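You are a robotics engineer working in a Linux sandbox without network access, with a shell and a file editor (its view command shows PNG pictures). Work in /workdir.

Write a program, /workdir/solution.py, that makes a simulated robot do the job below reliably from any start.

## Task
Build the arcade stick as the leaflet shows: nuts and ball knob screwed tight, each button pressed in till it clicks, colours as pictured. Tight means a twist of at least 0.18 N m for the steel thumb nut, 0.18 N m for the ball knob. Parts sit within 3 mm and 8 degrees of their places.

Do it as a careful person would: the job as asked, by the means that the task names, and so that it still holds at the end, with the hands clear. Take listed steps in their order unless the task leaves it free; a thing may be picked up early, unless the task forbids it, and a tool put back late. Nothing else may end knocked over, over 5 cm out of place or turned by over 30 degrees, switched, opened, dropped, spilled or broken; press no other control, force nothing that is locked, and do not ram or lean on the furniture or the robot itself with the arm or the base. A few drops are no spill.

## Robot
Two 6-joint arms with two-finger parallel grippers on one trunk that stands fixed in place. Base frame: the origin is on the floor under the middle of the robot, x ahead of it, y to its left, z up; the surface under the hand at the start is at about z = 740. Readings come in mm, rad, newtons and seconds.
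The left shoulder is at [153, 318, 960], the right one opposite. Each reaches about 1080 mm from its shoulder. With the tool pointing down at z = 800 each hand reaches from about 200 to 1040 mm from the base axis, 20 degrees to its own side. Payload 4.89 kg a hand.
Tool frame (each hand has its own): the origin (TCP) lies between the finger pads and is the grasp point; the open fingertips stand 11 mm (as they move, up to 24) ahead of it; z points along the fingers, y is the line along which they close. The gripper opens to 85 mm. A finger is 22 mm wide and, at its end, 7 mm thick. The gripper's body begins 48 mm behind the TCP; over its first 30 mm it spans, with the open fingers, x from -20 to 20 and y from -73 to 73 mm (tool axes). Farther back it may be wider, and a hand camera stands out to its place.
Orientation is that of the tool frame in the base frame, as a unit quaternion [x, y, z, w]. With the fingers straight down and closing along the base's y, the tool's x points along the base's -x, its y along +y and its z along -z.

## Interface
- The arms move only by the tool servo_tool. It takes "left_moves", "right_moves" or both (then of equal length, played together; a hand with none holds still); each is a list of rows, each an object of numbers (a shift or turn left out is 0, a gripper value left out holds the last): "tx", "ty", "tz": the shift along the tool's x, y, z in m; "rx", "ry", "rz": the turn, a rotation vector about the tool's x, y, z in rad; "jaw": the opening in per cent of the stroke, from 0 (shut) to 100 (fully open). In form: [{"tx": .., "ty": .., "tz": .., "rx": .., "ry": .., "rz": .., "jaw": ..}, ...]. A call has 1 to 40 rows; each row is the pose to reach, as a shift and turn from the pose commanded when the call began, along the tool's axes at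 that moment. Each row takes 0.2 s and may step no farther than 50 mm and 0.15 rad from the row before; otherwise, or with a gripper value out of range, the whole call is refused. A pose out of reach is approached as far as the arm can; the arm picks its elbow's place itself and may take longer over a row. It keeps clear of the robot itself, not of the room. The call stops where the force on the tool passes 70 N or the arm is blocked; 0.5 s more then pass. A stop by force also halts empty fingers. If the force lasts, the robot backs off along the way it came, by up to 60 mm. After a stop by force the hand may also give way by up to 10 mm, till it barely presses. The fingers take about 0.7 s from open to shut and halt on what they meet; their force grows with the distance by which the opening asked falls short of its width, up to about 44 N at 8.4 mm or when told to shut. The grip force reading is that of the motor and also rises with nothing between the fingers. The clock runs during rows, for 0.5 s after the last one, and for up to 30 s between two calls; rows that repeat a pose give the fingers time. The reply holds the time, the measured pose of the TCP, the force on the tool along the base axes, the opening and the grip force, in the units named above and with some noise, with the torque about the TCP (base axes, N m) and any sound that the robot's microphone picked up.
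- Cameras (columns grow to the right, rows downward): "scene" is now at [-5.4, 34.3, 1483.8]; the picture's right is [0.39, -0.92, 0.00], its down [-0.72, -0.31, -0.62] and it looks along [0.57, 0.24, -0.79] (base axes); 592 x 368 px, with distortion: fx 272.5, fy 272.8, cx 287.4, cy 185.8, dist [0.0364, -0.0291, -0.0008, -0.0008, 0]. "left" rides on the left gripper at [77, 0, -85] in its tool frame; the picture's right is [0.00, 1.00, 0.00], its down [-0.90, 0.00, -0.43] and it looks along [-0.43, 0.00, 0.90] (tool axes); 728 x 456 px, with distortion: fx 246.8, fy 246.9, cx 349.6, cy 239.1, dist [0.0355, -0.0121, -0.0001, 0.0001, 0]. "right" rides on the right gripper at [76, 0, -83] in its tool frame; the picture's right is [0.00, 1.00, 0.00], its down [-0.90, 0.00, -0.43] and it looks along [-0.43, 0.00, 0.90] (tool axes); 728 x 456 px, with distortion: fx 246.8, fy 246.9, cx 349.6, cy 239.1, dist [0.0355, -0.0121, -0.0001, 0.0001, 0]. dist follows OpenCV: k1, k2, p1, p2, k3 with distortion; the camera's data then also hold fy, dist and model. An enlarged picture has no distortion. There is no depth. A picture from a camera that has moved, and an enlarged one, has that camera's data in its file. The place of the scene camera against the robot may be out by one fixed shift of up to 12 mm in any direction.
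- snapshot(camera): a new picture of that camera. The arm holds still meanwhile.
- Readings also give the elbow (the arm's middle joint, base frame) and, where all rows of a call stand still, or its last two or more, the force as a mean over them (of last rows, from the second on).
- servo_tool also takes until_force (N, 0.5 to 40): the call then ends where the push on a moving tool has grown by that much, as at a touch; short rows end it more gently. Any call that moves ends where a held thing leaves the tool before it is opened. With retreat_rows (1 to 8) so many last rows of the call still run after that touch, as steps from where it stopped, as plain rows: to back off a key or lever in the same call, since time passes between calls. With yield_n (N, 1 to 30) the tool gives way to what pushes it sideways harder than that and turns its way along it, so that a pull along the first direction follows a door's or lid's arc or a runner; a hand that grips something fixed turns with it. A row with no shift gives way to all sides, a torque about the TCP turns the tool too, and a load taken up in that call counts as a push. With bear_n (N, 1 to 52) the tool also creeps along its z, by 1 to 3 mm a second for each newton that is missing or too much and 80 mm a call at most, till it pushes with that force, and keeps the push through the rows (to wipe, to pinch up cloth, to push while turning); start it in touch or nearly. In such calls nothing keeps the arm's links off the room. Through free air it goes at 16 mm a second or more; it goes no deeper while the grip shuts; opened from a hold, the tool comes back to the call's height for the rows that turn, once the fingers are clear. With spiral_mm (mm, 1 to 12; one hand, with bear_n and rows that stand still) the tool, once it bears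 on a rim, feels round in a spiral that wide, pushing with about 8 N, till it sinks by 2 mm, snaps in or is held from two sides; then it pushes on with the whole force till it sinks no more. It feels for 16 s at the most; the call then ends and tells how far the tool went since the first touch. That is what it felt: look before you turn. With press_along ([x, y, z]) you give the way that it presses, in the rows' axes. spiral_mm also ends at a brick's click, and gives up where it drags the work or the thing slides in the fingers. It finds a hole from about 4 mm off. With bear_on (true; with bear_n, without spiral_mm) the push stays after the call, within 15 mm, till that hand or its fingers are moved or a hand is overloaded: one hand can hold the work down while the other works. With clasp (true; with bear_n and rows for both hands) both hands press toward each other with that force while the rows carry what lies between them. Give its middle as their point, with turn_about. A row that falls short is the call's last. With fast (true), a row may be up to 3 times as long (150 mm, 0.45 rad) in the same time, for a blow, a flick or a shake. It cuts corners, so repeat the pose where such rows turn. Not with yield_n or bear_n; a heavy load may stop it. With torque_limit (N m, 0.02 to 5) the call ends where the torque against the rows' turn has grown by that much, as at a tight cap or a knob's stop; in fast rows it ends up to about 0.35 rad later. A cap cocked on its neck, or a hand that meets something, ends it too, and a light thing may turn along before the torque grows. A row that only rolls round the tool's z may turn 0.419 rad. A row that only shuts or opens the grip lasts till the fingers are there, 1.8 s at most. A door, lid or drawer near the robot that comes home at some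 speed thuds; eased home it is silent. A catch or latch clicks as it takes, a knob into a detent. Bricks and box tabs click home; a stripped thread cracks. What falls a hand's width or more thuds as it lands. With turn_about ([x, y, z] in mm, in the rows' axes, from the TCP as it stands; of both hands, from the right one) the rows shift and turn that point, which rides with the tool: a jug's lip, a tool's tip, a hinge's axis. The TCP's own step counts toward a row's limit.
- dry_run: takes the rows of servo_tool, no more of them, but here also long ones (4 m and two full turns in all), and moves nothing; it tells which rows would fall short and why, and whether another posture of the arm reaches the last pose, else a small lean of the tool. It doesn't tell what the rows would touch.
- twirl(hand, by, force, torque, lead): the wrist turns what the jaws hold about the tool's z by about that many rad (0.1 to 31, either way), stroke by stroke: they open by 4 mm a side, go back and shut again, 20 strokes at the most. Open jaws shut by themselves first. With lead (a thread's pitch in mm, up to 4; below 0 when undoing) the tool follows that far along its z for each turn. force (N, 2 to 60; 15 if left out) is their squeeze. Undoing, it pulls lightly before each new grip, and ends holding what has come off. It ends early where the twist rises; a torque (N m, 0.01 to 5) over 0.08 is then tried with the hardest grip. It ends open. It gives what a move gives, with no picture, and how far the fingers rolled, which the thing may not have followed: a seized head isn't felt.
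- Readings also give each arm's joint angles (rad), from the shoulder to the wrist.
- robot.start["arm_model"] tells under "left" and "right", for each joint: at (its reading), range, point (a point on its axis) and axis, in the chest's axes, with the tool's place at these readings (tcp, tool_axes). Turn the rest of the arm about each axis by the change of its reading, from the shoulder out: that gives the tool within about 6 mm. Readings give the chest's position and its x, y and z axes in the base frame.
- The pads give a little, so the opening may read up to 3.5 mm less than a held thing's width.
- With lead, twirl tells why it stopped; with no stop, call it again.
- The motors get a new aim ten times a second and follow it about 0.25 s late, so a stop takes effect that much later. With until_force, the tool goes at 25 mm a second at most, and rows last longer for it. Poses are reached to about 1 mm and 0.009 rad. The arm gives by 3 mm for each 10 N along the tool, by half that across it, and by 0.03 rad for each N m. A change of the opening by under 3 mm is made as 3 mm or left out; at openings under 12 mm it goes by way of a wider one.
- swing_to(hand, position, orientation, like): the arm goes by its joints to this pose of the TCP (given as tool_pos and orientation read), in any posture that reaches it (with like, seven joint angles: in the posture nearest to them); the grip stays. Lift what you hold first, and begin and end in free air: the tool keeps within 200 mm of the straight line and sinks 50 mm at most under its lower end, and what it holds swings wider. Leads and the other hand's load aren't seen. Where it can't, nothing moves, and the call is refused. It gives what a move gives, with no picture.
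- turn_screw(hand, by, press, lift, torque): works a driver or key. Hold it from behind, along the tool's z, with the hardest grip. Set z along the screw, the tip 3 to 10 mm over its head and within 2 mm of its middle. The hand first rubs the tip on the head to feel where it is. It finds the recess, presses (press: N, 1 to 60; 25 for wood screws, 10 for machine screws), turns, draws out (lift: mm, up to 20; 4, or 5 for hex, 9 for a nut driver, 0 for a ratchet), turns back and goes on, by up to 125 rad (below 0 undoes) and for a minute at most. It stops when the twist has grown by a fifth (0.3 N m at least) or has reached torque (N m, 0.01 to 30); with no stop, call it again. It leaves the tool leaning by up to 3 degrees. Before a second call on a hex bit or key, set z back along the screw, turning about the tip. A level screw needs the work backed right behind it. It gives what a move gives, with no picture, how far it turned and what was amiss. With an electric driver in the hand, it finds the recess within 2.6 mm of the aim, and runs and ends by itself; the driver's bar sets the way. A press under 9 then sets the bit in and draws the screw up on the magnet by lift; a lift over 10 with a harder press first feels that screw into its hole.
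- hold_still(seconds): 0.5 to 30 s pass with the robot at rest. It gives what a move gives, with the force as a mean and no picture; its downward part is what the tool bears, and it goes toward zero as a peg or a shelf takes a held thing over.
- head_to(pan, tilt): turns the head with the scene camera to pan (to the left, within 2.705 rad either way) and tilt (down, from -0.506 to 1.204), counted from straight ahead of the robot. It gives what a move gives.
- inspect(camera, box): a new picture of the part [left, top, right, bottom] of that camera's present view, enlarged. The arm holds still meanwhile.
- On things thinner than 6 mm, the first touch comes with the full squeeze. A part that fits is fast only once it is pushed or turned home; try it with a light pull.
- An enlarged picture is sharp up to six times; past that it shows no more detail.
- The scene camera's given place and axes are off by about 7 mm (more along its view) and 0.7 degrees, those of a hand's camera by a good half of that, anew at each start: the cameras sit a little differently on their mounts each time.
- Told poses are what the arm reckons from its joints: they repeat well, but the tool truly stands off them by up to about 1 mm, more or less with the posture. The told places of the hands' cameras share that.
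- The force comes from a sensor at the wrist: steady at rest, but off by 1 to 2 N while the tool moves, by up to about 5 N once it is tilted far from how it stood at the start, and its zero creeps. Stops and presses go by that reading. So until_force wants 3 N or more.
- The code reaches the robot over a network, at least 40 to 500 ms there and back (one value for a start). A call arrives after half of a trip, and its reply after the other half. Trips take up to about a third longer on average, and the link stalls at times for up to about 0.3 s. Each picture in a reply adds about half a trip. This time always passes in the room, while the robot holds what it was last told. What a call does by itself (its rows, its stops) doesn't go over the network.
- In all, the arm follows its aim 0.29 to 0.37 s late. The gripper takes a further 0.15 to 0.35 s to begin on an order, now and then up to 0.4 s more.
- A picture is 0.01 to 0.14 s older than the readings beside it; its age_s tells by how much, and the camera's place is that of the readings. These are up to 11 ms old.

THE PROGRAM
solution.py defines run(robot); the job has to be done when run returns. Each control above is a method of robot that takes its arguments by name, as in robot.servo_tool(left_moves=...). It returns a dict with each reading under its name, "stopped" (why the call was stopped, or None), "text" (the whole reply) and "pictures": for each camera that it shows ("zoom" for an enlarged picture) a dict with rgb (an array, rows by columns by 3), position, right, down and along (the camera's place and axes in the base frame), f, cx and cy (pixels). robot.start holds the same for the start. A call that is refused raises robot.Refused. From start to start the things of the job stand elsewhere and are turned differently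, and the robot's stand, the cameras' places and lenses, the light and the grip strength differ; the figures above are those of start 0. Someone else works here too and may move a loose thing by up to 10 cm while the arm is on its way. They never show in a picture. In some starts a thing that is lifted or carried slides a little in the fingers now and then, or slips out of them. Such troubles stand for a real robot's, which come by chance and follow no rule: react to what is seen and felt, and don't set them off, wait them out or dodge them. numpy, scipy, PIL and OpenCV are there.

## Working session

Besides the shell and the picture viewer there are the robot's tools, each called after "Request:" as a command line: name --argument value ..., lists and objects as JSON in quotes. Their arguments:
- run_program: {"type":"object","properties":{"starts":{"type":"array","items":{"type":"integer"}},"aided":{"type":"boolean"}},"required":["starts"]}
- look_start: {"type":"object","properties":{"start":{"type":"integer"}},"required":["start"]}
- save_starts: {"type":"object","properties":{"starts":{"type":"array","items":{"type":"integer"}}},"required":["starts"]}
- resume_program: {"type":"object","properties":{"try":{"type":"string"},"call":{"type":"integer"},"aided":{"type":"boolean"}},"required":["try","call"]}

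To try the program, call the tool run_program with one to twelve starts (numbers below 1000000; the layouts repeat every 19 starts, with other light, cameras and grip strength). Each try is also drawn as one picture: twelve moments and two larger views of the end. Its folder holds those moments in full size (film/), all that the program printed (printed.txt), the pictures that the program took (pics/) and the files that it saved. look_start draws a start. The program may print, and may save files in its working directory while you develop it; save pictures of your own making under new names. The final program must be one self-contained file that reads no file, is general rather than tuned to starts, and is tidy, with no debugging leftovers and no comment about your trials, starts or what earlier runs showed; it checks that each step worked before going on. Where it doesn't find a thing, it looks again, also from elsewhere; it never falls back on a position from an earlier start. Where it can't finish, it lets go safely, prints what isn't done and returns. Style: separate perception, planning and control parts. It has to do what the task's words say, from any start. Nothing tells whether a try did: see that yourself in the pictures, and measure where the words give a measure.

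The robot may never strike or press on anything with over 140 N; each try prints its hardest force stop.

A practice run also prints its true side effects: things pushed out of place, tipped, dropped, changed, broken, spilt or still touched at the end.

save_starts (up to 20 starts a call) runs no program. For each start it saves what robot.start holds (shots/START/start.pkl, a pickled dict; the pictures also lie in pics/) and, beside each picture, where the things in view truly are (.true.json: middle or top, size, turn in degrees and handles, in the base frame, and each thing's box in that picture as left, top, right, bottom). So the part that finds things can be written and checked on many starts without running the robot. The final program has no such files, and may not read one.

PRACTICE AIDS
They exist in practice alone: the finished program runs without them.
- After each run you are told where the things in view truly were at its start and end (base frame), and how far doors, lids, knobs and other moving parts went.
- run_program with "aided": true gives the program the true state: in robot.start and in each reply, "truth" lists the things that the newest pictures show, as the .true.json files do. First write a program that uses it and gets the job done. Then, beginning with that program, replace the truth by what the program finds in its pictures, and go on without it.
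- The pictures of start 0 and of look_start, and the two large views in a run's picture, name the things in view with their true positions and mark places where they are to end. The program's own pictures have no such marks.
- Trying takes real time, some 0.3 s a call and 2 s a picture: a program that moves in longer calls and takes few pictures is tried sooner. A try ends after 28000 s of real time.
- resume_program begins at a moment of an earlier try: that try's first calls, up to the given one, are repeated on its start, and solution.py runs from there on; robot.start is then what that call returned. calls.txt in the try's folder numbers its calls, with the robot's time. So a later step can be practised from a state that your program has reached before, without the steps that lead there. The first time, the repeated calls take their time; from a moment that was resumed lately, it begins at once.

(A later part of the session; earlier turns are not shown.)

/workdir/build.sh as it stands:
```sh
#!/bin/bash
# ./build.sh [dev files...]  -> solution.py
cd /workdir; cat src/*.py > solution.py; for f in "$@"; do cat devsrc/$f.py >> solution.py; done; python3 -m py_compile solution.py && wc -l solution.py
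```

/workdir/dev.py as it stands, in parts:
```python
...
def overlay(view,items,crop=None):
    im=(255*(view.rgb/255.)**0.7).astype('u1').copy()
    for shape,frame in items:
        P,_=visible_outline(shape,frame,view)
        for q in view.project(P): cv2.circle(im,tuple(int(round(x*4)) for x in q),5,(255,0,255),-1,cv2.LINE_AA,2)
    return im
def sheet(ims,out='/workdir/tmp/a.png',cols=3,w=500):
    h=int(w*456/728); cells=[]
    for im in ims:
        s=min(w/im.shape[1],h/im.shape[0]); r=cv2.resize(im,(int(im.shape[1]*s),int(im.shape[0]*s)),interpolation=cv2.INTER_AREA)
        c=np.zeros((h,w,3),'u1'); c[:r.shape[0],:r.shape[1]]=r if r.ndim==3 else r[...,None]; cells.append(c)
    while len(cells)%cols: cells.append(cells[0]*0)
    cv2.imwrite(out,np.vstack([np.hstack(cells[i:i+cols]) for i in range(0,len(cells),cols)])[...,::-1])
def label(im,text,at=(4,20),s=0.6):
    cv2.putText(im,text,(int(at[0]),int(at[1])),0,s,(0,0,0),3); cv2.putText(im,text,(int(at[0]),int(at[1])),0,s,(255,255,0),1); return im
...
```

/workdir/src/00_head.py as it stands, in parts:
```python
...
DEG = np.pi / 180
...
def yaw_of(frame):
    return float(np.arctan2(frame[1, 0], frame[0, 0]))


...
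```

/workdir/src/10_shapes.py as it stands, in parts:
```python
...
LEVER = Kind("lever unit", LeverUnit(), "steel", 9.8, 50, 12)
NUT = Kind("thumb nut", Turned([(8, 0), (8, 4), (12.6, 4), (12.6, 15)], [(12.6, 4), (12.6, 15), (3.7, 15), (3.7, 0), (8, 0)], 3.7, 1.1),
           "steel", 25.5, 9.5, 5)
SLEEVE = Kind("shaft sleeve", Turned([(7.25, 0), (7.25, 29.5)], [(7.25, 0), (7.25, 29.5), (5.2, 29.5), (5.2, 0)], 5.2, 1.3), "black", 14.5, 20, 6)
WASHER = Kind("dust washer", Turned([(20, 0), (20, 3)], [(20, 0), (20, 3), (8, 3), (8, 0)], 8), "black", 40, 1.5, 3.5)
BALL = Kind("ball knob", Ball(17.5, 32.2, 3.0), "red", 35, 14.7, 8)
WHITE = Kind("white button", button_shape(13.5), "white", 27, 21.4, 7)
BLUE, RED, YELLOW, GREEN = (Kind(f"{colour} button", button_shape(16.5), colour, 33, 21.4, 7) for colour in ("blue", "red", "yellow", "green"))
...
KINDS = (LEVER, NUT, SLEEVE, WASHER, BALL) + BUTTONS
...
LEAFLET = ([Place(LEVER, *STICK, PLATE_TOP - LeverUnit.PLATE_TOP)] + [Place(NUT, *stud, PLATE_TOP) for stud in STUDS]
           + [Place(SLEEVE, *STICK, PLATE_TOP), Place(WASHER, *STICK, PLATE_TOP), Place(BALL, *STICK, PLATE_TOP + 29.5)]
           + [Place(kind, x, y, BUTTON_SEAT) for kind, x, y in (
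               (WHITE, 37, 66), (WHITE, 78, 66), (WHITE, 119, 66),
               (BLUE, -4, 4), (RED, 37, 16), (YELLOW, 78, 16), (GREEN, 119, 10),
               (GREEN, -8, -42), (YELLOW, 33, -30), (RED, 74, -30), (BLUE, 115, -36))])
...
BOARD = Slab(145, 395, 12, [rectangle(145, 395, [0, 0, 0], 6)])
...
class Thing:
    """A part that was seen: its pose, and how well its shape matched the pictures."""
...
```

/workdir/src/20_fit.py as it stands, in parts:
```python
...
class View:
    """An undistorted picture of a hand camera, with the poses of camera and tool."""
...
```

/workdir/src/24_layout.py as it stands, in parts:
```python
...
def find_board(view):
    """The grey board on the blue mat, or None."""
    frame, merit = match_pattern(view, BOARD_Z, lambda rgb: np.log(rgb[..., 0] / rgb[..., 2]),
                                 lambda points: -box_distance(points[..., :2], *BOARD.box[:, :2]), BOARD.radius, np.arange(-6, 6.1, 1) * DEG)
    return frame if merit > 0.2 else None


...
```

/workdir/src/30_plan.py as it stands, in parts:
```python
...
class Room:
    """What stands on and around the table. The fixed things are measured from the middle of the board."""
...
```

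Request:
run_program --starts '[0,2,5,7,8,10,11,12,13,15,16,17]' --aided true

```text
start 0: the program ran to its end; ended at 100 s after 97 calls; force stops 0; side effects: none; picture: runs/010_start0/film.png
truly, at the start (base frame, mm): arcade stick case middle [464.0, 452.0, 780.0], turned 12.0 degrees; lever unit middle [450.0, 671.0, 776.0], turned 89.0 degrees; shaft sleeve middle [747.0, 717.0, 767.0], turned 20.0 degrees; dust washer middle [607.0, 669.0, 765.0], turned -90.0 degrees; steel thumb nut middle [692.0, 789.0, 759.0], turned -143.0 degrees; steel thumb nut middle [519.0, 619.0, 759.0], turned 94.0 degrees; ball knob middle [730.0, 534.0, 768.0], turned 36.0 degrees; blue arcade button middle [646.0, 35.0, 766.0], turned 79.0 degrees; red arcade button middle [615.0, -30.0, 754.0], turned -8.0 degrees; yellow arcade button middle [633.0, 186.0, 766.0], turned 159.0 degrees; green arcade button middle [568.0, 195.0, 766.0], turned 117.0 degrees; green arcade button middle [519.0, -42.0, 754.0], turned -141.0 degrees; yellow arcade button middle [714.0, 115.0, 766.0], turned -11.0 degrees; red arcade button middle [707.0, 50.0, 766.0], turned 140.0 degrees; blue arcade button middle [458.0, 58.0, 756.0], turned -54.0 degrees; small white button middle [484.0, 196.0, 766.0], turned -96.0 degrees
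truly, at the end (base frame, mm): arcade stick case middle [464.0, 452.0, 780.0], turned 12.0 degrees; lever unit middle [450.0, 671.0, 776.0], turned 89.0 degrees; shaft sleeve middle [747.0, 717.0, 767.0], turned 20.0 degrees; dust washer middle [607.0, 669.0, 765.0], turned -90.0 degrees; steel thumb nut middle [692.0, 789.0, 759.0], turned -143.0 degrees; steel thumb nut middle [519.0, 619.0, 759.0], turned 94.0 degrees; ball knob middle [730.0, 534.0, 768.0], turned 36.0 degrees; blue arcade button middle [646.0, 35.0, 766.0], turned 79.0 degrees; red arcade button middle [615.0, -30.0, 754.0], turned -8.0 degrees; yellow arcade button middle [633.0, 186.0, 766.0], turned 159.0 degrees; green arcade button middle [568.0, 195.0, 766.0], turned 117.0 degrees; green arcade button middle [519.0, -42.0, 754.0], turned -141.0 degrees; yellow arcade button middle [714.0, 115.0, 766.0], turned -11.0 degrees; red arcade button middle [707.0, 50.0, 766.0], turned 140.0 degrees; blue arcade button middle [458.0, 58.0, 756.0], turned -54.0 degrees; small white button middle [484.0, 196.0, 766.0], turned -96.0 degrees
[25 s, call 15, pic 7] fix [-1.7 -2.9 -4.3] [ 5.7  2.  -6.3] case [463.1 452.2 795.6]
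[51 s, call 34, pic 16] 8 views 15 parts
[99 s, call 97, pic 58] done

start 2: the program ran to its end; ended at 127 s after 95 calls; force stops 0; side effects: none; picture: runs/010_start2/film.png
truly, at the start (base frame, mm): arcade stick case middle [611.0, 394.0, 785.0], turned -90.0 degrees; lever unit middle [753.0, 716.0, 788.0], turned 4.0 degrees; shaft sleeve middle [633.0, 804.0, 755.0], turned 82.0 degrees; dust washer middle [621.0, 669.0, 765.0], turned -90.0 degrees; steel thumb nut middle [480.0, 533.0, 752.0], turned -57.0 degrees; steel thumb nut middle [583.0, 773.0, 759.0], turned -99.0 degrees; ball knob middle [498.0, 729.0, 768.0], turned 37.0 degrees; blue arcade button middle [594.0, 69.0, 766.0], turned 165.0 degrees; red arcade button middle [451.0, 319.0, 754.0], turned -10.0 degrees; yellow arcade button middle [740.0, -40.0, 754.0], turned 6.0 degrees; green arcade button middle [519.0, 104.0, 766.0], turned -119.0 degrees; green arcade button middle [731.0, 516.0, 766.0], turned -159.0 degrees; yellow arcade button middle [468.0, 121.0, 754.0], turned -17.0 degrees; red arcade button middle [528.0, 213.0, 766.0], turned -88.0 degrees; blue arcade button middle [474.0, -17.0, 754.0], turned 129.0 degrees; small white button middle [586.0, 180.0, 766.0], turned -95.0 degrees
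truly, at the end (base frame, mm): arcade stick case middle [611.0, 394.0, 785.0], turned -90.0 degrees; lever unit middle [753.0, 716.0, 788.0], turned 4.0 degrees; shaft sleeve middle [633.0, 804.0, 755.0], turned 82.0 degrees; dust washer middle [621.0, 669.0, 765.0], turned -90.0 degrees; steel thumb nut middle [480.0, 533.0, 752.0], turned -57.0 degrees; steel thumb nut middle [583.0, 773.0, 759.0], turned -99.0 degrees; ball knob middle [498.0, 729.0, 768.0], turned 37.0 degrees; blue arcade button middle [594.0, 69.0, 766.0], turned 165.0 degrees; red arcade button middle [451.0, 319.0, 754.0], turned -10.0 degrees; yellow arcade button middle [740.0, -40.0, 754.0], turned 6.0 degrees; green arcade button middle [519.0, 104.0, 766.0], turned -119.0 degrees; green arcade button middle [731.0, 516.0, 766.0], turned -159.0 degrees; yellow arcade button middle [468.0, 121.0, 754.0], turned -17.0 degrees; red arcade button middle [528.0, 213.0, 766.0], turned -88.0 degrees; blue arcade button middle [474.0, -17.0, 754.0], turned 129.0 degrees; small white button middle [586.0, 180.0, 766.0], turned -95.0 degrees
[30 s, call 15, pic 7] fix [-0.2  1.7  1.8] [-0.2 -1.9 -1.6] case [611.  393.5 801.2]
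[59 s, call 32, pic 15] 7 views 15 parts
[125 s, call 95, pic 57] done

start 5: the program ran to its end; ended at 142 s after 91 calls; force stops 0; side effects: none; picture: runs/010_start5/film.png
truly, at the start (base frame, mm): arcade stick case middle [459.0, 297.0, 782.0], turned -97.0 degrees; lever unit middle [631.0, 499.0, 788.0], turned -90.0 degrees; shaft sleeve middle [656.0, 725.0, 755.0], turned -55.0 degrees; dust washer middle [571.0, 569.0, 765.0], turned -90.0 degrees; steel thumb nut middle [541.0, 708.0, 747.0], turned 112.0 degrees; steel thumb nut middle [670.0, 576.0, 759.0], turned 59.0 degrees; ball knob middle [715.0, 714.0, 756.0], turned -129.0 degrees; blue arcade button middle [396.0, -87.0, 754.0], turned 94.0 degrees; red arcade button middle [474.0, 22.0, 766.0], turned 147.0 degrees; yellow arcade button middle [648.0, 37.0, 766.0], turned -153.0 degrees; green arcade button middle [457.0, 99.0, 766.0], turned -111.0 degrees; green arcade button middle [717.0, 47.0, 766.0], turned 121.0 degrees; yellow arcade button middle [643.0, -22.0, 766.0], turned -87.0 degrees; red arcade button middle [634.0, 102.0, 766.0], turned -23.0 degrees; blue arcade button middle [589.0, -142.0, 754.0], turned -14.0 degrees; small white button middle [558.0, 24.0, 766.0], turned -93.0 degrees
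truly, at the end (base frame, mm): arcade stick case middle [459.0, 297.0, 782.0], turned -97.0 degrees; lever unit middle [631.0, 499.0, 788.0], turned -90.0 degrees; shaft sleeve middle [656.0, 725.0, 755.0], turned -55.0 degrees; dust washer middle [571.0, 569.0, 765.0], turned -90.0 degrees; steel thumb nut middle [541.0, 708.0, 747.0], turned 112.0 degrees; steel thumb nut middle [670.0, 576.0, 759.0], turned 59.0 degrees; ball knob middle [715.0, 714.0, 756.0], turned -129.0 degrees; blue arcade button middle [396.0, -87.0, 754.0], turned 94.0 degrees; red arcade button middle [474.0, 22.0, 766.0], turned 147.0 degrees; yellow arcade button middle [648.0, 37.0, 766.0], turned -153.0 degrees; green arcade button middle [457.0, 99.0, 766.0], turned -111.0 degrees; green arcade button middle [717.0, 47.0, 766.0], turned 121.0 degrees; yellow arcade button middle [643.0, -22.0, 766.0], turned -87.0 degrees; red arcade button middle [634.0, 102.0, 766.0], turned -23.0 degrees; blue arcade button middle [589.0, -142.0, 754.0], turned -14.0 degrees; small white button middle [558.0, 24.0, 766.0], turned -93.0 degrees
[33 s, call 15, pic 7] fix [0.6 2.1 3.4] [-0.5  0.9 -3.9] case [457.6 297.2 798.1]
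[71 s, call 34, pic 16] 8 views 15 parts
[139 s, call 91, pic 54] done

start 7: the program ran to its end; ended at 112 s after 100 calls; force stops 0; side effects: none; picture: runs/010_start7/film.png
truly, at the start (base frame, mm): arcade stick case middle [611.0, 394.0, 785.0], turned -90.0 degrees; lever unit middle [765.0, 684.0, 788.0], turned 167.0 degrees; shaft sleeve middle [638.0, 727.0, 767.0], turned 96.0 degrees; dust washer middle [621.0, 669.0, 765.0], turned -90.0 degrees; steel thumb nut middle [738.0, 476.0, 759.0], turned -65.0 degrees; steel thumb nut middle [470.0, 539.0, 747.0], turned -51.0 degrees; ball knob middle [469.0, 722.0, 756.0], turned -157.0 degrees; blue arcade button middle [789.0, 101.0, 766.0], turned -111.0 degrees; red arcade button middle [431.0, 69.0, 754.0], turned 4.0 degrees; yellow arcade button middle [700.0, 30.0, 766.0], turned -70.0 degrees; green arcade button middle [674.0, 191.0, 766.0], turned -33.0 degrees; green arcade button middle [595.0, 57.0, 766.0], turned -116.0 degrees; yellow arcade button middle [515.0, 205.0, 766.0], turned 142.0 degrees; red arcade button middle [456.0, 132.0, 754.0], turned -24.0 degrees; blue arcade button middle [496.0, -40.0, 756.0], turned 0.0 degrees; small white button middle [769.0, 3.0, 766.0], turned -21.0 degrees
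truly, at the end (base frame, mm): arcade stick case middle [611.0, 394.0, 785.0], turned -90.0 degrees; lever unit middle [765.0, 684.0, 788.0], turned 167.0 degrees; shaft sleeve middle [638.0, 727.0, 767.0], turned 96.0 degrees; dust washer middle [621.0, 669.0, 765.0], turned -90.0 degrees; steel thumb nut middle [738.0, 476.0, 759.0], turned -65.0 degrees; steel thumb nut middle [470.0, 539.0, 747.0], turned -51.0 degrees; ball knob middle [469.0, 722.0, 756.0], turned -157.0 degrees; blue arcade button middle [789.0, 101.0, 766.0], turned -111.0 degrees; red arcade button middle [431.0, 69.0, 754.0], turned 4.0 degrees; yellow arcade button middle [700.0, 30.0, 766.0], turned -70.0 degrees; green arcade button middle [674.0, 191.0, 766.0], turned -33.0 degrees; green arcade button middle [595.0, 57.0, 766.0], turned -116.0 degrees; yellow arcade button middle [515.0, 205.0, 766.0], turned 142.0 degrees; red arcade button middle [456.0, 132.0, 754.0], turned -24.0 degrees; blue arcade button middle [496.0, -40.0, 756.0], turned 0.0 degrees; small white button middle [769.0, 3.0, 766.0], turned -21.0 degrees
[25 s, call 15, pic 7] fix [-0.8 -4.1 -1.7] [-2.9  1.4 -8.3] case [611.3 393.4 801.6]
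[53 s, call 34, pic 16] 8 views 15 parts
[81 s, call 64, pic 36] yellow arcade button there is no clear path for the hand
[112 s, call 100, pic 60] done

start 8: the program ran to its end; ended at 108 s after 99 calls; force stops 0; side effects: none; picture: runs/010_start8/film.png
truly, at the start (base frame, mm): arcade stick case middle [761.0, 344.0, 785.0], turned -90.0 degrees; lever unit middle [930.0, 604.0, 788.0], turned -95.0 degrees; shaft sleeve middle [889.0, 761.0, 755.0], turned 75.0 degrees; dust washer middle [771.0, 619.0, 765.0], turned -90.0 degrees; steel thumb nut middle [873.0, 728.0, 759.0], turned -117.0 degrees; steel thumb nut middle [898.0, 419.0, 759.0], turned 125.0 degrees; ball knob middle [777.0, 806.0, 756.0], turned -74.0 degrees; blue arcade button middle [617.0, 91.0, 754.0], turned -119.0 degrees; red arcade button middle [910.0, 45.0, 766.0], turned 151.0 degrees; yellow arcade button middle [671.0, 122.0, 766.0], turned -176.0 degrees; green arcade button middle [867.0, -37.0, 766.0], turned -80.0 degrees; green arcade button middle [612.0, 331.0, 756.0], turned -88.0 degrees; yellow arcade button middle [748.0, -79.0, 754.0], turned -61.0 degrees; red arcade button middle [698.0, 170.0, 766.0], turned -91.0 degrees; blue arcade button middle [616.0, 261.0, 759.0], turned -112.0 degrees; small white button middle [781.0, 179.0, 766.0], turned 175.0 degrees
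truly, at the end (base frame, mm): arcade stick case middle [761.0, 344.0, 785.0], turned -90.0 degrees; lever unit middle [930.0, 604.0, 788.0], turned -95.0 degrees; dust washer middle [771.0, 619.0, 765.0], turned -90.0 degrees; steel thumb nut middle [898.0, 419.0, 759.0], turned 125.0 degrees; ball knob middle [777.0, 806.0, 756.0], turned -74.0 degrees; blue arcade button middle [617.0, 91.0, 754.0], turned -119.0 degrees; red arcade button middle [910.0, 45.0, 766.0], turned 151.0 degrees; yellow arcade button middle [671.0, 122.0, 766.0], turned -176.0 degrees; green arcade button middle [867.0, -37.0, 766.0], turned -80.0 degrees; green arcade button middle [612.0, 331.0, 756.0], turned -88.0 degrees; yellow arcade button middle [748.0, -79.0, 754.0], turned -61.0 degrees; red arcade button middle [698.0, 170.0, 766.0], turned -91.0 degrees; blue arcade button middle [616.0, 261.0, 759.0], turned -112.0 degrees; small white button middle [781.0, 179.0, 766.0], turned 175.0 degrees; small white button middle [680.0, -70.0, 754.0], turned -77.0 degrees; small white button middle [605.0, -33.0, 753.0], turned 92.0 degrees
[26 s, call 15, pic 7] fix [-3.  -3.1  3.5] [-4.5 -5.7 -0.9] case [761.1 344.5 801.2]
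[49 s, call 30, pic 14] 6 views 15 parts
[107 s, call 99, pic 60] done

start 10: the program ran to its end; ended at 128 s after 101 calls; force stops 0; side effects: none; picture: runs/010_start10/film.png
truly, at the start (base frame, mm): arcade stick case middle [625.0, 457.0, 782.0], turned -48.0 degrees; lever unit middle [807.0, 895.0, 776.0], turned -105.0 degrees; shaft sleeve middle [918.0, 746.0, 767.0], turned 38.0 degrees; dust washer middle [771.0, 719.0, 765.0], turned -90.0 degrees; steel thumb nut middle [894.0, 601.0, 759.0], turned 175.0 degrees; steel thumb nut middle [926.0, 837.0, 759.0], turned 169.0 degrees; ball knob middle [594.0, 667.0, 756.0], turned 98.0 degrees; blue arcade button middle [616.0, 139.0, 759.0], turned -148.0 degrees; red arcade button middle [942.0, 27.0, 754.0], turned -78.0 degrees; yellow arcade button middle [626.0, 65.0, 754.0], turned -59.0 degrees; green arcade button middle [887.0, 329.0, 766.0], turned 60.0 degrees; green arcade button middle [678.0, 241.0, 766.0], turned 61.0 degrees; yellow arcade button middle [749.0, 206.0, 766.0], turned 21.0 degrees; red arcade button middle [613.0, 240.0, 754.0], turned 44.0 degrees; blue arcade button middle [893.0, 389.0, 766.0], turned -57.0 degrees; small white button middle [933.0, 194.0, 766.0], turned 44.0 degrees
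truly, at the end (base frame, mm): arcade stick case middle [625.0, 457.0, 782.0], turned -48.0 degrees; lever unit middle [863.0, 940.0, 776.0], turned -108.0 degrees; shaft sleeve middle [918.0, 746.0, 767.0], turned 38.0 degrees; dust washer middle [771.0, 719.0, 765.0], turned -90.0 degrees; steel thumb nut middle [894.0, 601.0, 759.0], turned 175.0 degrees; steel thumb nut middle [926.0, 837.0, 759.0], turned 169.0 degrees; ball knob middle [594.0, 667.0, 756.0], turned 98.0 degrees; blue arcade button middle [616.0, 139.0, 759.0], turned -148.0 degrees; red arcade button middle [942.0, 27.0, 754.0], turned -78.0 degrees; yellow arcade button middle [626.0, 65.0, 754.0], turned -59.0 degrees; green arcade button middle [887.0, 329.0, 766.0], turned 60.0 degrees; green arcade button middle [678.0, 241.0, 766.0], turned 61.0 degrees; yellow arcade button middle [749.0, 206.0, 766.0], turned 21.0 degrees; red arcade button middle [613.0, 240.0, 754.0], turned 44.0 degrees; blue arcade button middle [893.0, 389.0, 766.0], turned -57.0 degrees; small white button middle [933.0, 194.0, 766.0], turned 44.0 degrees
[27 s, call 15, pic 7] fix [-1.5  2.5  5. ] [-3.3  6.3 -5.7] case [623.5 457.6 797.3]
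[62 s, call 38, pic 18] 10 views 15 parts
[127 s, call 101, pic 60] done

start 11: the program ran to its end; ended at 110 s after 103 calls; force stops 0; side effects: none; picture: runs/010_start11/film.png
truly, at the start (base frame, mm): arcade stick case middle [661.0, 444.0, 785.0], turned -90.0 degrees; lever unit middle [555.0, 713.0, 788.0], turned 101.0 degrees; shaft sleeve middle [732.0, 810.0, 767.0], turned -19.0 degrees; dust washer middle [671.0, 719.0, 765.0], turned -90.0 degrees; steel thumb nut middle [515.0, 640.0, 747.0], turned -43.0 degrees; steel thumb nut middle [566.0, 804.0, 759.0], turned -61.0 degrees; ball knob middle [590.0, 898.0, 756.0], turned -48.0 degrees; blue arcade button middle [858.0, 95.0, 754.0], turned -51.0 degrees; red arcade button middle [746.0, 177.0, 766.0], turned 101.0 degrees; yellow arcade button middle [745.0, 5.0, 754.0], turned -173.0 degrees; green arcade button middle [524.0, 278.0, 754.0], turned 98.0 degrees; green arcade button middle [522.0, 389.0, 759.0], turned 127.0 degrees; yellow arcade button middle [509.0, 132.0, 756.0], turned 80.0 degrees; red arcade button middle [675.0, 98.0, 766.0], turned -90.0 degrees; blue arcade button middle [621.0, 240.0, 766.0], turned 49.0 degrees; small white button middle [685.0, 204.0, 766.0], turned 165.0 degrees
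truly, at the end (base frame, mm): arcade stick case middle [661.0, 444.0, 785.0], turned -90.0 degrees; lever unit middle [555.0, 713.0, 788.0], turned 101.0 degrees; shaft sleeve middle [732.0, 810.0, 767.0], turned -19.0 degrees; dust washer middle [671.0, 719.0, 765.0], turned -90.0 degrees; steel thumb nut middle [515.0, 640.0, 747.0], turned -43.0 degrees; steel thumb nut middle [566.0, 804.0, 759.0], turned -61.0 degrees; ball knob middle [590.0, 898.0, 756.0], turned -48.0 degrees; blue arcade button middle [858.0, 95.0, 754.0], turned -51.0 degrees; red arcade button middle [746.0, 177.0, 766.0], turned 101.0 degrees; yellow arcade button middle [745.0, 5.0, 754.0], turned -173.0 degrees; green arcade button middle [524.0, 278.0, 754.0], turned 98.0 degrees; green arcade button middle [522.0, 389.0, 759.0], turned 127.0 degrees; yellow arcade button middle [509.0, 132.0, 756.0], turned 80.0 degrees; red arcade button middle [675.0, 98.0, 766.0], turned -90.0 degrees; blue arcade button middle [621.0, 240.0, 766.0], turned 49.0 degrees; small white button middle [685.0, 204.0, 766.0], turned 165.0 degrees
[26 s, call 15, pic 7] fix [ 5.2 -1.9  3.8] [ 6.6  6.4 -3.8] case [660.7 444.7 800.9]
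[57 s, call 34, pic 16] 8 views 15 parts
[109 s, call 103, pic 62] done

start 12: the program ran to its end; ended at 137 s after 99 calls; force stops 0; side effects: none; picture: runs/010_start12/film.png
truly, at the start (base frame, mm): arcade stick case middle [649.0, 345.0, 781.0], turned 29.0 degrees; lever unit middle [902.0, 776.0, 776.0], turned -167.0 degrees; shaft sleeve middle [843.0, 634.0, 767.0], turned 1.0 degrees; dust washer middle [771.0, 619.0, 765.0], turned -90.0 degrees; steel thumb nut middle [680.0, 560.0, 759.0], turned -22.0 degrees; steel thumb nut middle [898.0, 519.0, 759.0], turned -127.0 degrees; ball knob middle [642.0, 571.0, 768.0], turned -109.0 degrees; blue arcade button middle [802.0, -73.0, 754.0], turned 84.0 degrees; red arcade button middle [601.0, 136.0, 754.0], turned 38.0 degrees; yellow arcade button middle [700.0, 27.0, 766.0], turned 146.0 degrees; green arcade button middle [839.0, 6.0, 766.0], turned -166.0 degrees; green arcade button middle [958.0, 26.0, 754.0], turned 95.0 degrees; yellow arcade button middle [890.0, 279.0, 766.0], turned -19.0 degrees; red arcade button middle [784.0, 146.0, 766.0], turned -55.0 degrees; blue arcade button middle [619.0, -2.0, 756.0], turned 125.0 degrees; small white button middle [696.0, 159.0, 766.0], turned -169.0 degrees
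truly, at the end (base frame, mm): arcade stick case middle [649.0, 345.0, 781.0], turned 29.0 degrees; lever unit middle [983.0, 810.0, 776.0], turned -162.0 degrees; dust washer middle [771.0, 619.0, 765.0], turned -90.0 degrees; steel thumb nut middle [680.0, 560.0, 759.0], turned -22.0 degrees; steel thumb nut middle [898.0, 519.0, 759.0], turned -127.0 degrees; ball knob middle [642.0, 571.0, 768.0], turned -109.0 degrees; blue arcade button middle [802.0, -73.0, 754.0], turned 84.0 degrees; red arcade button middle [601.0, 136.0, 754.0], turned 38.0 degrees; yellow arcade button middle [700.0, 27.0, 766.0], turned 146.0 degrees; green arcade button middle [839.0, 6.0, 766.0], turned -166.0 degrees; green arcade button middle [958.0, 26.0, 754.0], turned 95.0 degrees; yellow arcade button middle [890.0, 279.0, 766.0], turned -19.0 degrees; red arcade button middle [784.0, 146.0, 766.0], turned -55.0 degrees; blue arcade button middle [619.0, -2.0, 756.0], turned 125.0 degrees; small white button middle [696.0, 159.0, 766.0], turned -169.0 degrees; small white button middle [929.0, -45.0, 766.0], turned -24.0 degrees
[30 s, call 15, pic 7] fix [ 0.4 -1.1  8. ] [-0.6 -1.3 -9.5] case [648.9 345.5 797.5]
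[65 s, call 36, pic 17] 9 views 15 parts
[136 s, call 99, pic 59] done

start 13: the program ran to its end; ended at 120 s after 95 calls; force stops 0; side effects: none; picture: runs/010_start13/film.png
truly, at the start (base frame, mm): arcade stick case middle [711.0, 344.0, 785.0], turned -90.0 degrees; lever unit middle [617.0, 646.0, 788.0], turned 179.0 degrees; shaft sleeve middle [815.0, 683.0, 767.0], turned -71.0 degrees; dust washer middle [721.0, 619.0, 765.0], turned -90.0 degrees; steel thumb nut middle [813.0, 640.0, 759.0], turned 114.0 degrees; steel thumb nut middle [752.0, 754.0, 752.0], turned 34.0 degrees; ball knob middle [864.0, 585.0, 768.0], turned -92.0 degrees; blue arcade button middle [815.0, -2.0, 766.0], turned -174.0 degrees; red arcade button middle [568.0, 304.0, 754.0], turned -103.0 degrees; yellow arcade button middle [836.0, 285.0, 766.0], turned 83.0 degrees; green arcade button middle [597.0, -97.0, 754.0], turned -170.0 degrees; green arcade button middle [600.0, 27.0, 766.0], turned -180.0 degrees; yellow arcade button middle [843.0, 403.0, 766.0], turned -147.0 degrees; red arcade button middle [876.0, 33.0, 766.0], turned 92.0 degrees; blue arcade button middle [687.0, -88.0, 754.0], turned -47.0 degrees; small white button middle [847.0, 95.0, 766.0], turned 154.0 degrees
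truly, at the end (base frame, mm): arcade stick case middle [711.0, 344.0, 785.0], turned -90.0 degrees; lever unit middle [617.0, 646.0, 788.0], turned 179.0 degrees; shaft sleeve middle [815.0, 683.0, 767.0], turned -71.0 degrees; dust washer middle [721.0, 619.0, 765.0], turned -90.0 degrees; steel thumb nut middle [813.0, 640.0, 759.0], turned 114.0 degrees; steel thumb nut middle [752.0, 754.0, 752.0], turned 34.0 degrees; ball knob middle [864.0, 585.0, 768.0], turned -92.0 degrees; blue arcade button middle [815.0, -2.0, 766.0], turned -174.0 degrees; red arcade button middle [568.0, 304.0, 754.0], turned -103.0 degrees; green arcade button middle [597.0, -97.0, 754.0], turned -170.0 degrees; green arcade button middle [600.0, 27.0, 766.0], turned -180.0 degrees; yellow arcade button middle [843.0, 403.0, 766.0], turned -147.0 degrees; red arcade button middle [876.0, 33.0, 766.0], turned 92.0 degrees; blue arcade button middle [687.0, -88.0, 754.0], turned -47.0 degrees; small white button middle [847.0, 95.0, 766.0], turned 154.0 degrees; small white button middle [770.0, 69.0, 766.0], turned -76.0 degrees
[28 s, call 15, pic 7] fix [-0.4  1.6 -3.7] [-5.9  0.7 -9.2] case [710.5 344.1 801.2]
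[54 s, call 32, pic 15] 7 views 15 parts
[119 s, call 95, pic 57] done

start 15: the program ran to its end; ended at 103 s after 97 calls; force stops 0; side effects: none; picture: runs/010_start15/film.png
truly, at the start (base frame, mm): arcade stick case middle [542.0, 405.0, 779.0], turned 176.0 degrees; lever unit middle [563.0, 590.0, 782.0], turned -126.0 degrees; shaft sleeve middle [843.0, 689.0, 767.0], turned 93.0 degrees; dust washer middle [721.0, 569.0, 765.0], turned -90.0 degrees; steel thumb nut middle [842.0, 350.0, 759.0], turned -97.0 degrees; steel thumb nut middle [719.0, 394.0, 759.0], turned -63.0 degrees; ball knob middle [721.0, 711.0, 756.0], turned 169.0 degrees; blue arcade button middle [687.0, 186.0, 766.0], turned 20.0 degrees; red arcade button middle [692.0, 80.0, 766.0], turned -88.0 degrees; yellow arcade button middle [874.0, -136.0, 754.0], turned -86.0 degrees; green arcade button middle [649.0, -155.0, 754.0], turned -35.0 degrees; green arcade button middle [827.0, 120.0, 766.0], turned -35.0 degrees; yellow arcade button middle [576.0, -45.0, 754.0], turned -14.0 degrees; red arcade button middle [555.0, 64.0, 754.0], turned 164.0 degrees; blue arcade button middle [566.0, 128.0, 759.0], turned -141.0 degrees; small white button middle [541.0, 220.0, 754.0], turned -151.0 degrees
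truly, at the end (base frame, mm): arcade stick case middle [542.0, 405.0, 779.0], turned 176.0 degrees; lever unit middle [563.0, 590.0, 782.0], turned -126.0 degrees; shaft sleeve middle [843.0, 689.0, 767.0], turned 93.0 degrees; dust washer middle [721.0, 569.0, 765.0], turned -90.0 degrees; steel thumb nut middle [842.0, 350.0, 759.0], turned -97.0 degrees; steel thumb nut middle [719.0, 394.0, 759.0], turned -63.0 degrees; ball knob middle [721.0, 711.0, 756.0], turned 169.0 degrees; blue arcade button middle [687.0, 186.0, 766.0], turned 20.0 degrees; red arcade button middle [692.0, 80.0, 766.0], turned -88.0 degrees; yellow arcade button middle [874.0, -136.0, 754.0], turned -86.0 degrees; green arcade button middle [649.0, -155.0, 754.0], turned -35.0 degrees; green arcade button middle [827.0, 120.0, 766.0], turned -35.0 degrees; yellow arcade button middle [576.0, -45.0, 754.0], turned -14.0 degrees; red arcade button middle [555.0, 64.0, 754.0], turned 164.0 degrees; blue arcade button middle [566.0, 128.0, 759.0], turned -141.0 degrees; small white button middle [541.0, 220.0, 754.0], turned -151.0 degrees
[25 s, call 15, pic 7] fix [1.3 2.6 5.1] [ 6.  -7.6 -1.4] case [541.1 405.1 794.8]
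[52 s, call 34, pic 16] 8 views 15 parts
[102 s, call 97, pic 58] done

start 16: the program ran to its end; ended at 118 s after 95 calls; force stops 0; side effects: none; picture: runs/010_start16/film.png
truly, at the start (base frame, mm): arcade stick case middle [653.0, 338.0, 781.0], turned 167.0 degrees; lever unit middle [746.0, 735.0, 776.0], turned 3.0 degrees; shaft sleeve middle [822.0, 713.0, 755.0], turned -65.0 degrees; dust washer middle [771.0, 569.0, 765.0], turned -90.0 degrees; steel thumb nut middle [703.0, 616.0, 759.0], turned -125.0 degrees; steel thumb nut middle [648.0, 506.0, 759.0], turned -129.0 degrees; ball knob middle [876.0, 627.0, 768.0], turned -25.0 degrees; blue arcade button middle [696.0, 175.0, 766.0], turned 28.0 degrees; red arcade button middle [973.0, -11.0, 754.0], turned -77.0 degrees; yellow arcade button middle [837.0, -130.0, 754.0], turned -5.0 degrees; green arcade button middle [624.0, -41.0, 754.0], turned 35.0 degrees; green arcade button middle [858.0, 28.0, 766.0], turned 33.0 degrees; yellow arcade button middle [897.0, 290.0, 766.0], turned -177.0 degrees; red arcade button middle [807.0, 90.0, 766.0], turned 155.0 degrees; blue arcade button middle [877.0, -72.0, 766.0], turned 111.0 degrees; small white button middle [693.0, -25.0, 766.0], turned -60.0 degrees
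truly, at the end (base frame, mm): arcade stick case middle [653.0, 338.0, 781.0], turned 167.0 degrees; lever unit middle [746.0, 735.0, 776.0], turned 3.0 degrees; shaft sleeve middle [822.0, 713.0, 755.0], turned -65.0 degrees; dust washer middle [771.0, 569.0, 765.0], turned -90.0 degrees; steel thumb nut middle [703.0, 616.0, 759.0], turned -125.0 degrees; steel thumb nut middle [648.0, 506.0, 759.0], turned -129.0 degrees; ball knob middle [876.0, 627.0, 768.0], turned -25.0 degrees; blue arcade button middle [696.0, 175.0, 766.0], turned 28.0 degrees; red arcade button middle [973.0, -11.0, 754.0], turned -77.0 degrees; yellow arcade button middle [837.0, -130.0, 754.0], turned -5.0 degrees; green arcade button middle [624.0, -41.0, 754.0], turned 35.0 degrees; green arcade button middle [858.0, 28.0, 766.0], turned 33.0 degrees; yellow arcade button middle [897.0, 290.0, 766.0], turned -177.0 degrees; red arcade button middle [807.0, 90.0, 766.0], turned 155.0 degrees; blue arcade button middle [877.0, -72.0, 766.0], turned 111.0 degrees; small white button middle [693.0, -25.0, 766.0], turned -60.0 degrees
[29 s, call 15, pic 7] fix [-0.1  0.8 -2.9] [5.  0.6 6.2] case [651.6 338.4 797.3]
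[62 s, call 38, pic 18] 10 views 15 parts
[117 s, call 95, pic 56] done

start 17: the program ran to its end; ended at 106 s after 89 calls; force stops 0; side effects: none; picture: runs/010_start17/film.png
truly, at the start (base frame, mm): arcade stick case middle [524.0, 411.0, 781.0], turned -99.0 degrees; lever unit middle [788.0, 825.0, 776.0], turned -9.0 degrees; shaft sleeve middle [703.0, 781.0, 767.0], turned -179.0 degrees; dust washer middle [671.0, 669.0, 765.0], turned -90.0 degrees; steel thumb nut middle [823.0, 737.0, 759.0], turned 37.0 degrees; steel thumb nut middle [724.0, 527.0, 759.0], turned -177.0 degrees; ball knob middle [588.0, 843.0, 756.0], turned 172.0 degrees; blue arcade button middle [492.0, 81.0, 754.0], turned 73.0 degrees; red arcade button middle [755.0, 465.0, 766.0], turned -20.0 degrees; yellow arcade button middle [707.0, 177.0, 766.0], turned -111.0 degrees; green arcade button middle [685.0, 288.0, 766.0], turned -137.0 degrees; green arcade button middle [523.0, -5.0, 754.0], turned 126.0 degrees; yellow arcade button middle [638.0, 152.0, 766.0], turned -111.0 degrees; red arcade button middle [865.0, 39.0, 754.0], turned -38.0 degrees; blue arcade button middle [800.0, -21.0, 754.0], turned -116.0 degrees; small white button middle [567.0, 52.0, 766.0], turned 166.0 degrees
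truly, at the end (base frame, mm): arcade stick case middle [524.0, 411.0, 781.0], turned -99.0 degrees; lever unit middle [788.0, 825.0, 776.0], turned -9.0 degrees; shaft sleeve middle [703.0, 781.0, 767.0], turned -179.0 degrees; dust washer middle [671.0, 669.0, 765.0], turned -90.0 degrees; steel thumb nut middle [823.0, 737.0, 759.0], turned 37.0 degrees; steel thumb nut middle [724.0, 527.0, 759.0], turned -177.0 degrees; ball knob middle [588.0, 843.0, 756.0], turned 172.0 degrees; blue arcade button middle [492.0, 81.0, 754.0], turned 73.0 degrees; red arcade button middle [755.0, 465.0, 766.0], turned -20.0 degrees; yellow arcade button middle [707.0, 177.0, 766.0], turned -111.0 degrees; green arcade button middle [685.0, 288.0, 766.0], turned -137.0 degrees; green arcade button middle [523.0, -5.0, 754.0], turned 126.0 degrees; yellow arcade button middle [638.0, 152.0, 766.0], turned -111.0 degrees; red arcade button middle [865.0, 39.0, 754.0], turned -38.0 degrees; blue arcade button middle [800.0, -21.0, 754.0], turned -116.0 degrees; small white button middle [567.0, 52.0, 766.0], turned 166.0 degrees
[28 s, call 15, pic 7] fix [ 3.2  0.7 -3.8] [-4.1 -5.4  1.9] case [523.1 411.7 796.8]
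[57 s, call 32, pic 15] 7 views 15 parts
[105 s, call 89, pic 53] done
```

```bash
cd /workdir; ls runs; tail -n 5 runs/010*/printed.txt
```

```text
002_start0
003_start2
003_start8
004_start0
005_start15
005_start2
005_start7
005_start8
006_start2
007_start2
008_start2
009_start2
010_start0
010_start10
010_start11
010_start12
010_start13
010_start15
010_start16
010_start17
010_start2
010_start5
010_start7
010_start8
==> runs/010_start0/printed.txt <==
[25 s, call 15, pic 7] fix [-1.7 -2.9 -4.3] [ 5.7  2.  -6.3] case [463.1 452.2 795.6]
[51 s, call 34, pic 16] 8 views 15 parts
[99 s, call 97, pic 58] done

==> runs/010_start10/printed.txt <==
[27 s, call 15, pic 7] fix [-1.5  2.5  5. ] [-3.3  6.3 -5.7] case [623.5 457.6 797.3]
[62 s, call 38, pic 18] 10 views 15 parts
[127 s, call 101, pic 60] done

==> runs/010_start11/printed.txt <==
[26 s, call 15, pic 7] fix [ 5.2 -1.9  3.8] [ 6.6  6.4 -3.8] case [660.7 444.7 800.9]
[57 s, call 34, pic 16] 8 views 15 parts
[109 s, call 103, pic 62] done

==> runs/010_start12/printed.txt <==
[30 s, call 15, pic 7] fix [ 0.4 -1.1  8. ] [-0.6 -1.3 -9.5] case [648.9 345.5 797.5]
[65 s, call 36, pic 17] 9 views 15 parts
[136 s, call 99, pic 59] done

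==> runs/010_start13/printed.txt <==
[28 s, call 15, pic 7] fix [-0.4  1.6 -3.7] [-5.9  0.7 -9.2] case [710.5 344.1 801.2]
[54 s, call 32, pic 15] 7 views 15 parts
[119 s, call 95, pic 57] done

==> runs/010_start15/printed.txt <==
[25 s, call 15, pic 7] fix [1.3 2.6 5.1] [ 6.  -7.6 -1.4] case [541.1 405.1 794.8]
[52 s, call 34, pic 16] 8 views 15 parts
[102 s, call 97, pic 58] done

==> runs/010_start16/printed.txt <==
[29 s, call 15, pic 7] fix [-0.1  0.8 -2.9] [5.  0.6 6.2] case [651.6 338.4 797.3]
[62 s, call 38, pic 18] 10 views 15 parts
[117 s, call 95, pic 56] done

==> runs/010_start17/printed.txt <==
[28 s, call 15, pic 7] fix [ 3.2  0.7 -3.8] [-4.1 -5.4  1.9] case [523.1 411.7 796.8]
[57 s, call 32, pic 15] 7 views 15 parts
[105 s, call 89, pic 53] done

==> runs/010_start2/printed.txt <==
[30 s, call 15, pic 7] fix [-0.2  1.7  1.8] [-0.2 -1.9 -1.6] case [611.  393.5 801.2]
[59 s, call 32, pic 15] 7 views 15 parts
[125 s, call 95, pic 57] done

==> runs/010_start5/printed.txt <==
[33 s, call 15, pic 7] fix [0.6 2.1 3.4] [-0.5  0.9 -3.9] case [457.6 297.2 798.1]
[71 s, call 34, pic 16] 8 views 15 parts
[139 s, call 91, pic 54] done

==> runs/010_start7/printed.txt <==
[25 s, call 15, pic 7] fix [-0.8 -4.1 -1.7] [-2.9  1.4 -8.3] case [611.3 393.4 801.6]
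[53 s, call 34, pic 16] 8 views 15 parts
[81 s, call 64, pic 36] yellow arcade button there is no clear path for the hand
[112 s, call 100, pic 60] done

==> runs/010_start8/printed.txt <==
[26 s, call 15, pic 7] fix [-3.  -3.1  3.5] [-4.5 -5.7 -0.9] case [761.1 344.5 801.2]
[49 s, call 30, pic 14] 6 views 15 parts
[107 s, call 99, pic 60] done
```

```bash
cd /workdir
cat >> dev.py <<'E'
KN={'lever unit':LEVER,'shaft sleeve':SLEEVE,'dust washer':WASHER,'steel thumb nut':NUT,'ball knob':BALL,'small white button':WHITE,'blue arcade button':BLUE,'red arcade button':RED,'yellow arcade button':YELLOW,'green arcade button':GREEN}
KN.update({k.name:k for k in KINDS})
class Run:
    def __init__(s,name):
        s.name=name; s.rec=pickle.load(open(f'/workdir/runs/{name}/rec.pkl','rb')); s.meta=s.rec['views']
        s.files=sorted(glob.glob(f'/workdir/runs/{name}/pics/*_zoom.png'),key=lambda f:int(f.split('/')[-1].split('_')[0]))[-len(s.meta):]
    def view(s,i,final=False):
        m=s.meta[i]; c=s.meta[-1] if final else m; T=m['told']
        v=View(dict(position=T[:3,3],right=T[:3,0],down=T[:3,1],along=T[:3,2],f=m['f'],cx=m['centre'][0],cy=m['centre'][1],rgb=cv2.imread(s.files[i])[...,::-1].copy()),c['mount'],c['fix'],m['opening'])
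        v.meta=m; return v
    def room(s,i):
        r=s.meta[i]['room']; room=Room(r['board'],r['case']); room.loose=[Thing(KN[n],f,sc) for n,f,sc in r['loose']]; room.fitted=[LEAFLET[k] for k in r['fitted']]; return room
    def tagged(s,t): return [i for i,m in enumerate(s.meta) if m['tag'].startswith(t)]
R10=[f'010_start{s}' for s in (0,2,5,7,8,10,11,12,13,15,16,17)]
E
python3 - <<'E'
import os
os.chdir('/workdir')
from dev import *
ims=[];ims2=[]
for n in R10:
    r=Run(n); v=r.view(0); b=find_board(v); tb=r.meta[-1]['room']['board']
    print(n,None if b is None else (b[:2,3]-tb[:2,3],round(yaw_of(b)/DEG)))
    ims.append(overlay(v,[(BOARD,b)] if b is not None else []))
    ims2.append(cv2.rotate(r.view(r.tagged('leaflet')[0]).rgb,cv2.ROTATE_180)[130:,120:620])
sheet(ims,cols=4,w=400); sheet(ims2,'tmp/b.png',cols=4,w=480)
E
```

```text
010_start0 (array([5., 6.]), 0)
010_start2 (array([-9.,  2.]), 0)
010_start5 (array([-3.,  2.]), 1)
010_start7 (array([-5.,  6.]), 0)
010_start8 (array([-11.,  12.]), 0)
010_start10 (array([-7.,  0.]), 2)
010_start11 (array([ 317., -176.]), 1)
010_start12 (array([ 309., -160.]), 0)
010_start13 (array([-17.,   4.]), 0)
010_start15 (array([7., 2.]), 0)
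010_start16 (array([-7., -2.]), 0)
010_start17 (array([-11.,   2.]), 0)
```

View /workdir/tmp/a.png

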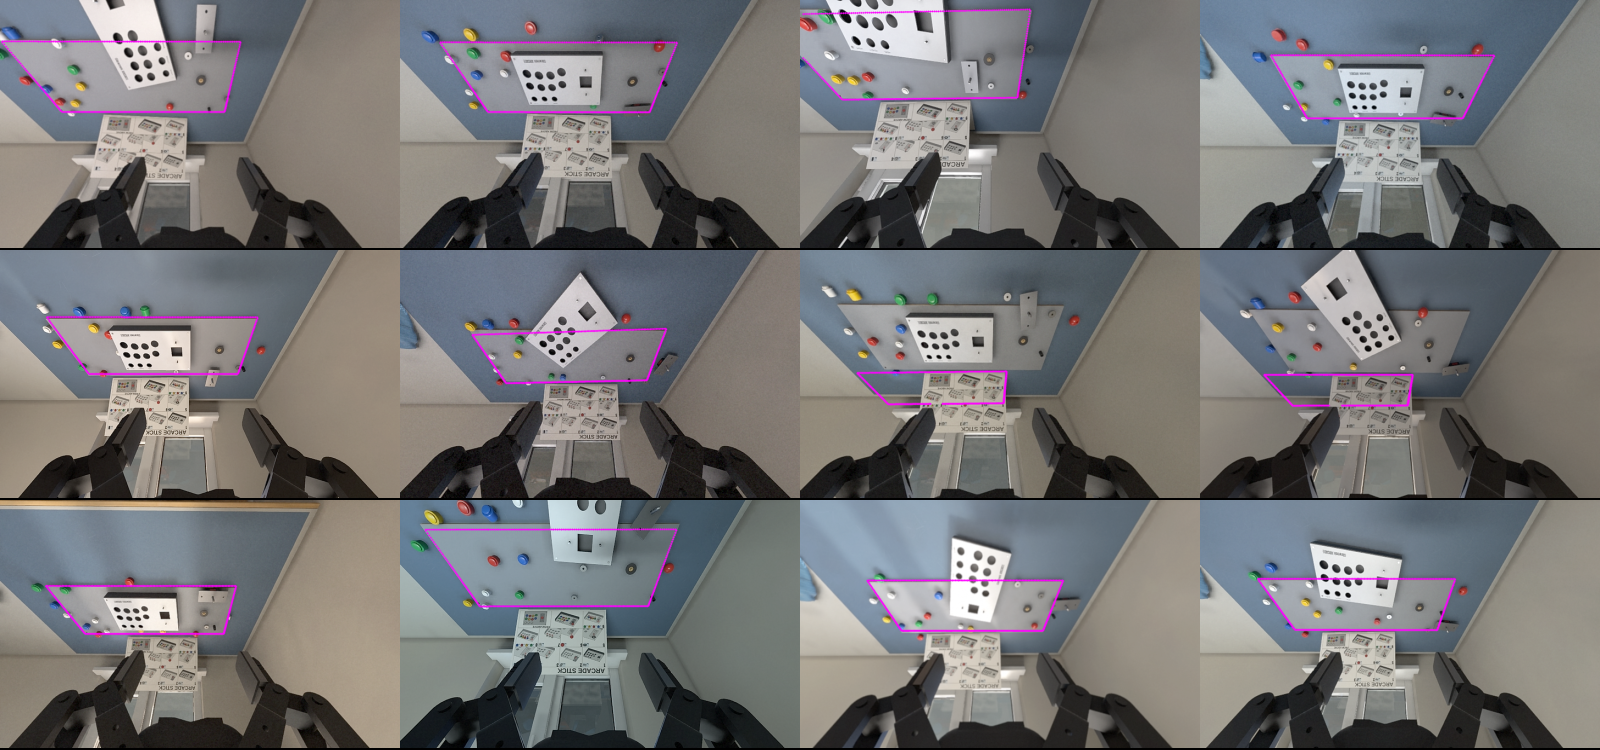

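View /workdir/tmp/b.png

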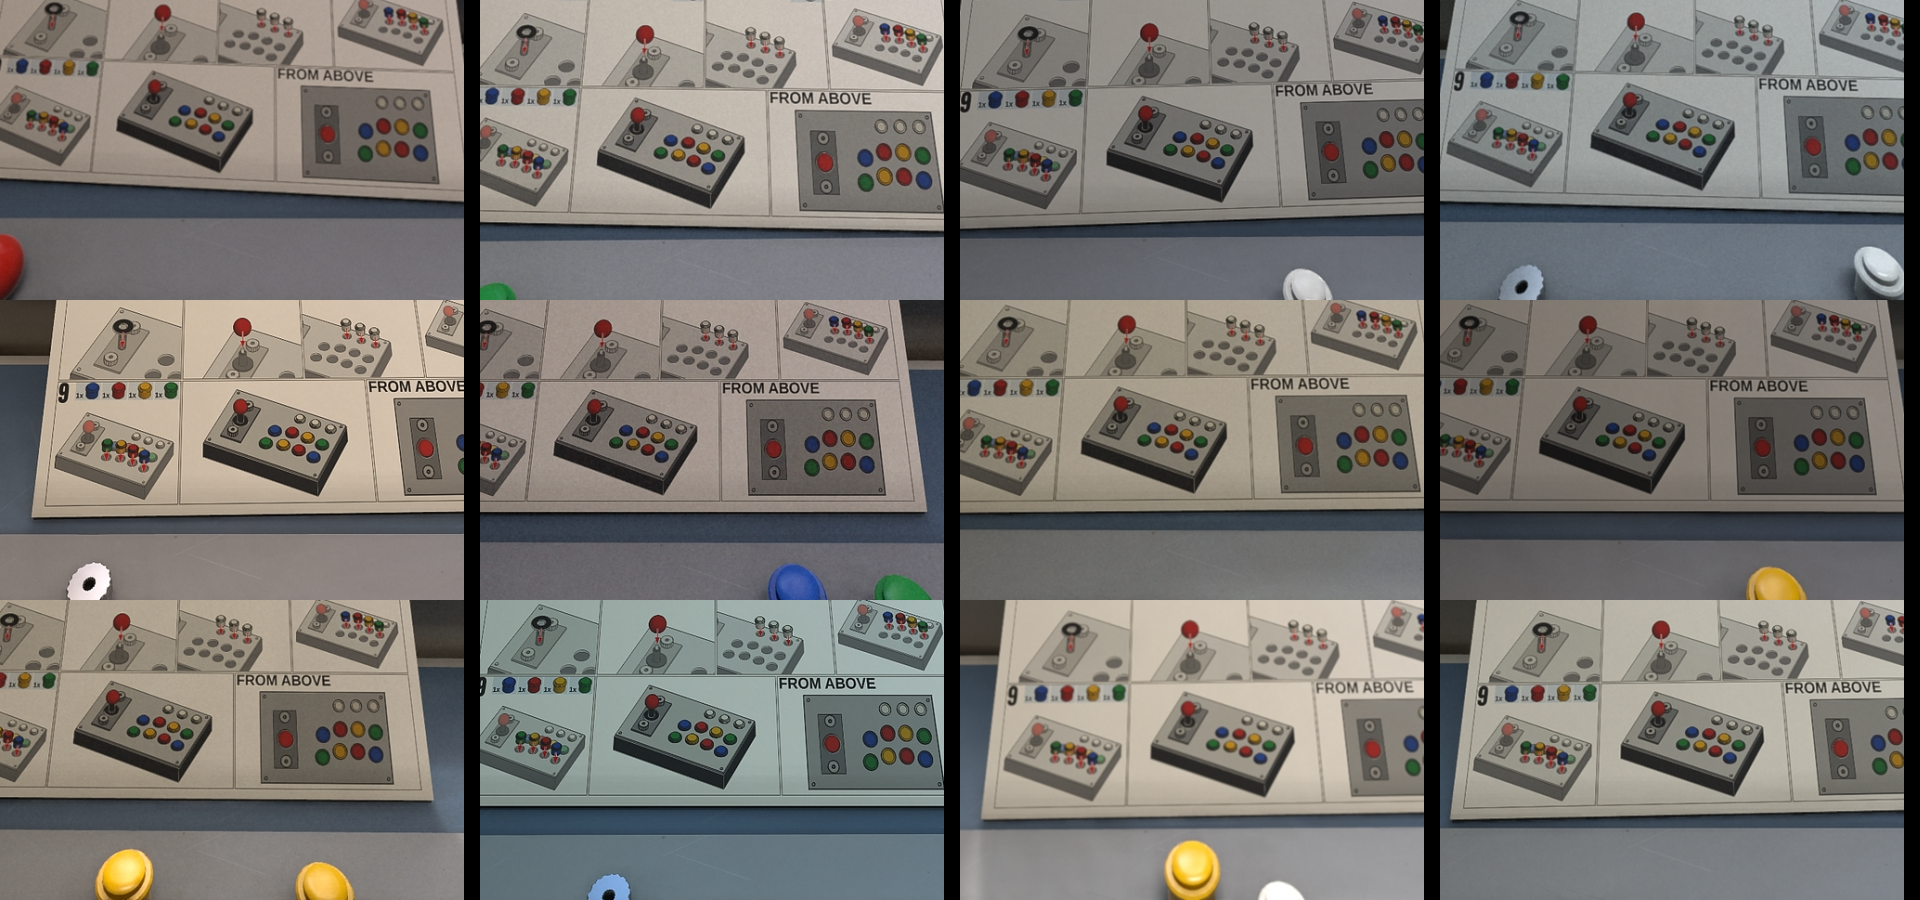

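```bash
cd /workdir; python3 - <<'E'
from dev import *
ims=[]
for n in ('010_start8','010_start15','010_start12'):
    r=Run(n)
    for i in r.tagged('survey')[:8]: ims.append(label(r.view(i).rgb.copy(),f'{n[4:]} {i}',s=1))
sheet(ims,cols=4,w=480)
E
```

```text
(no output)
```

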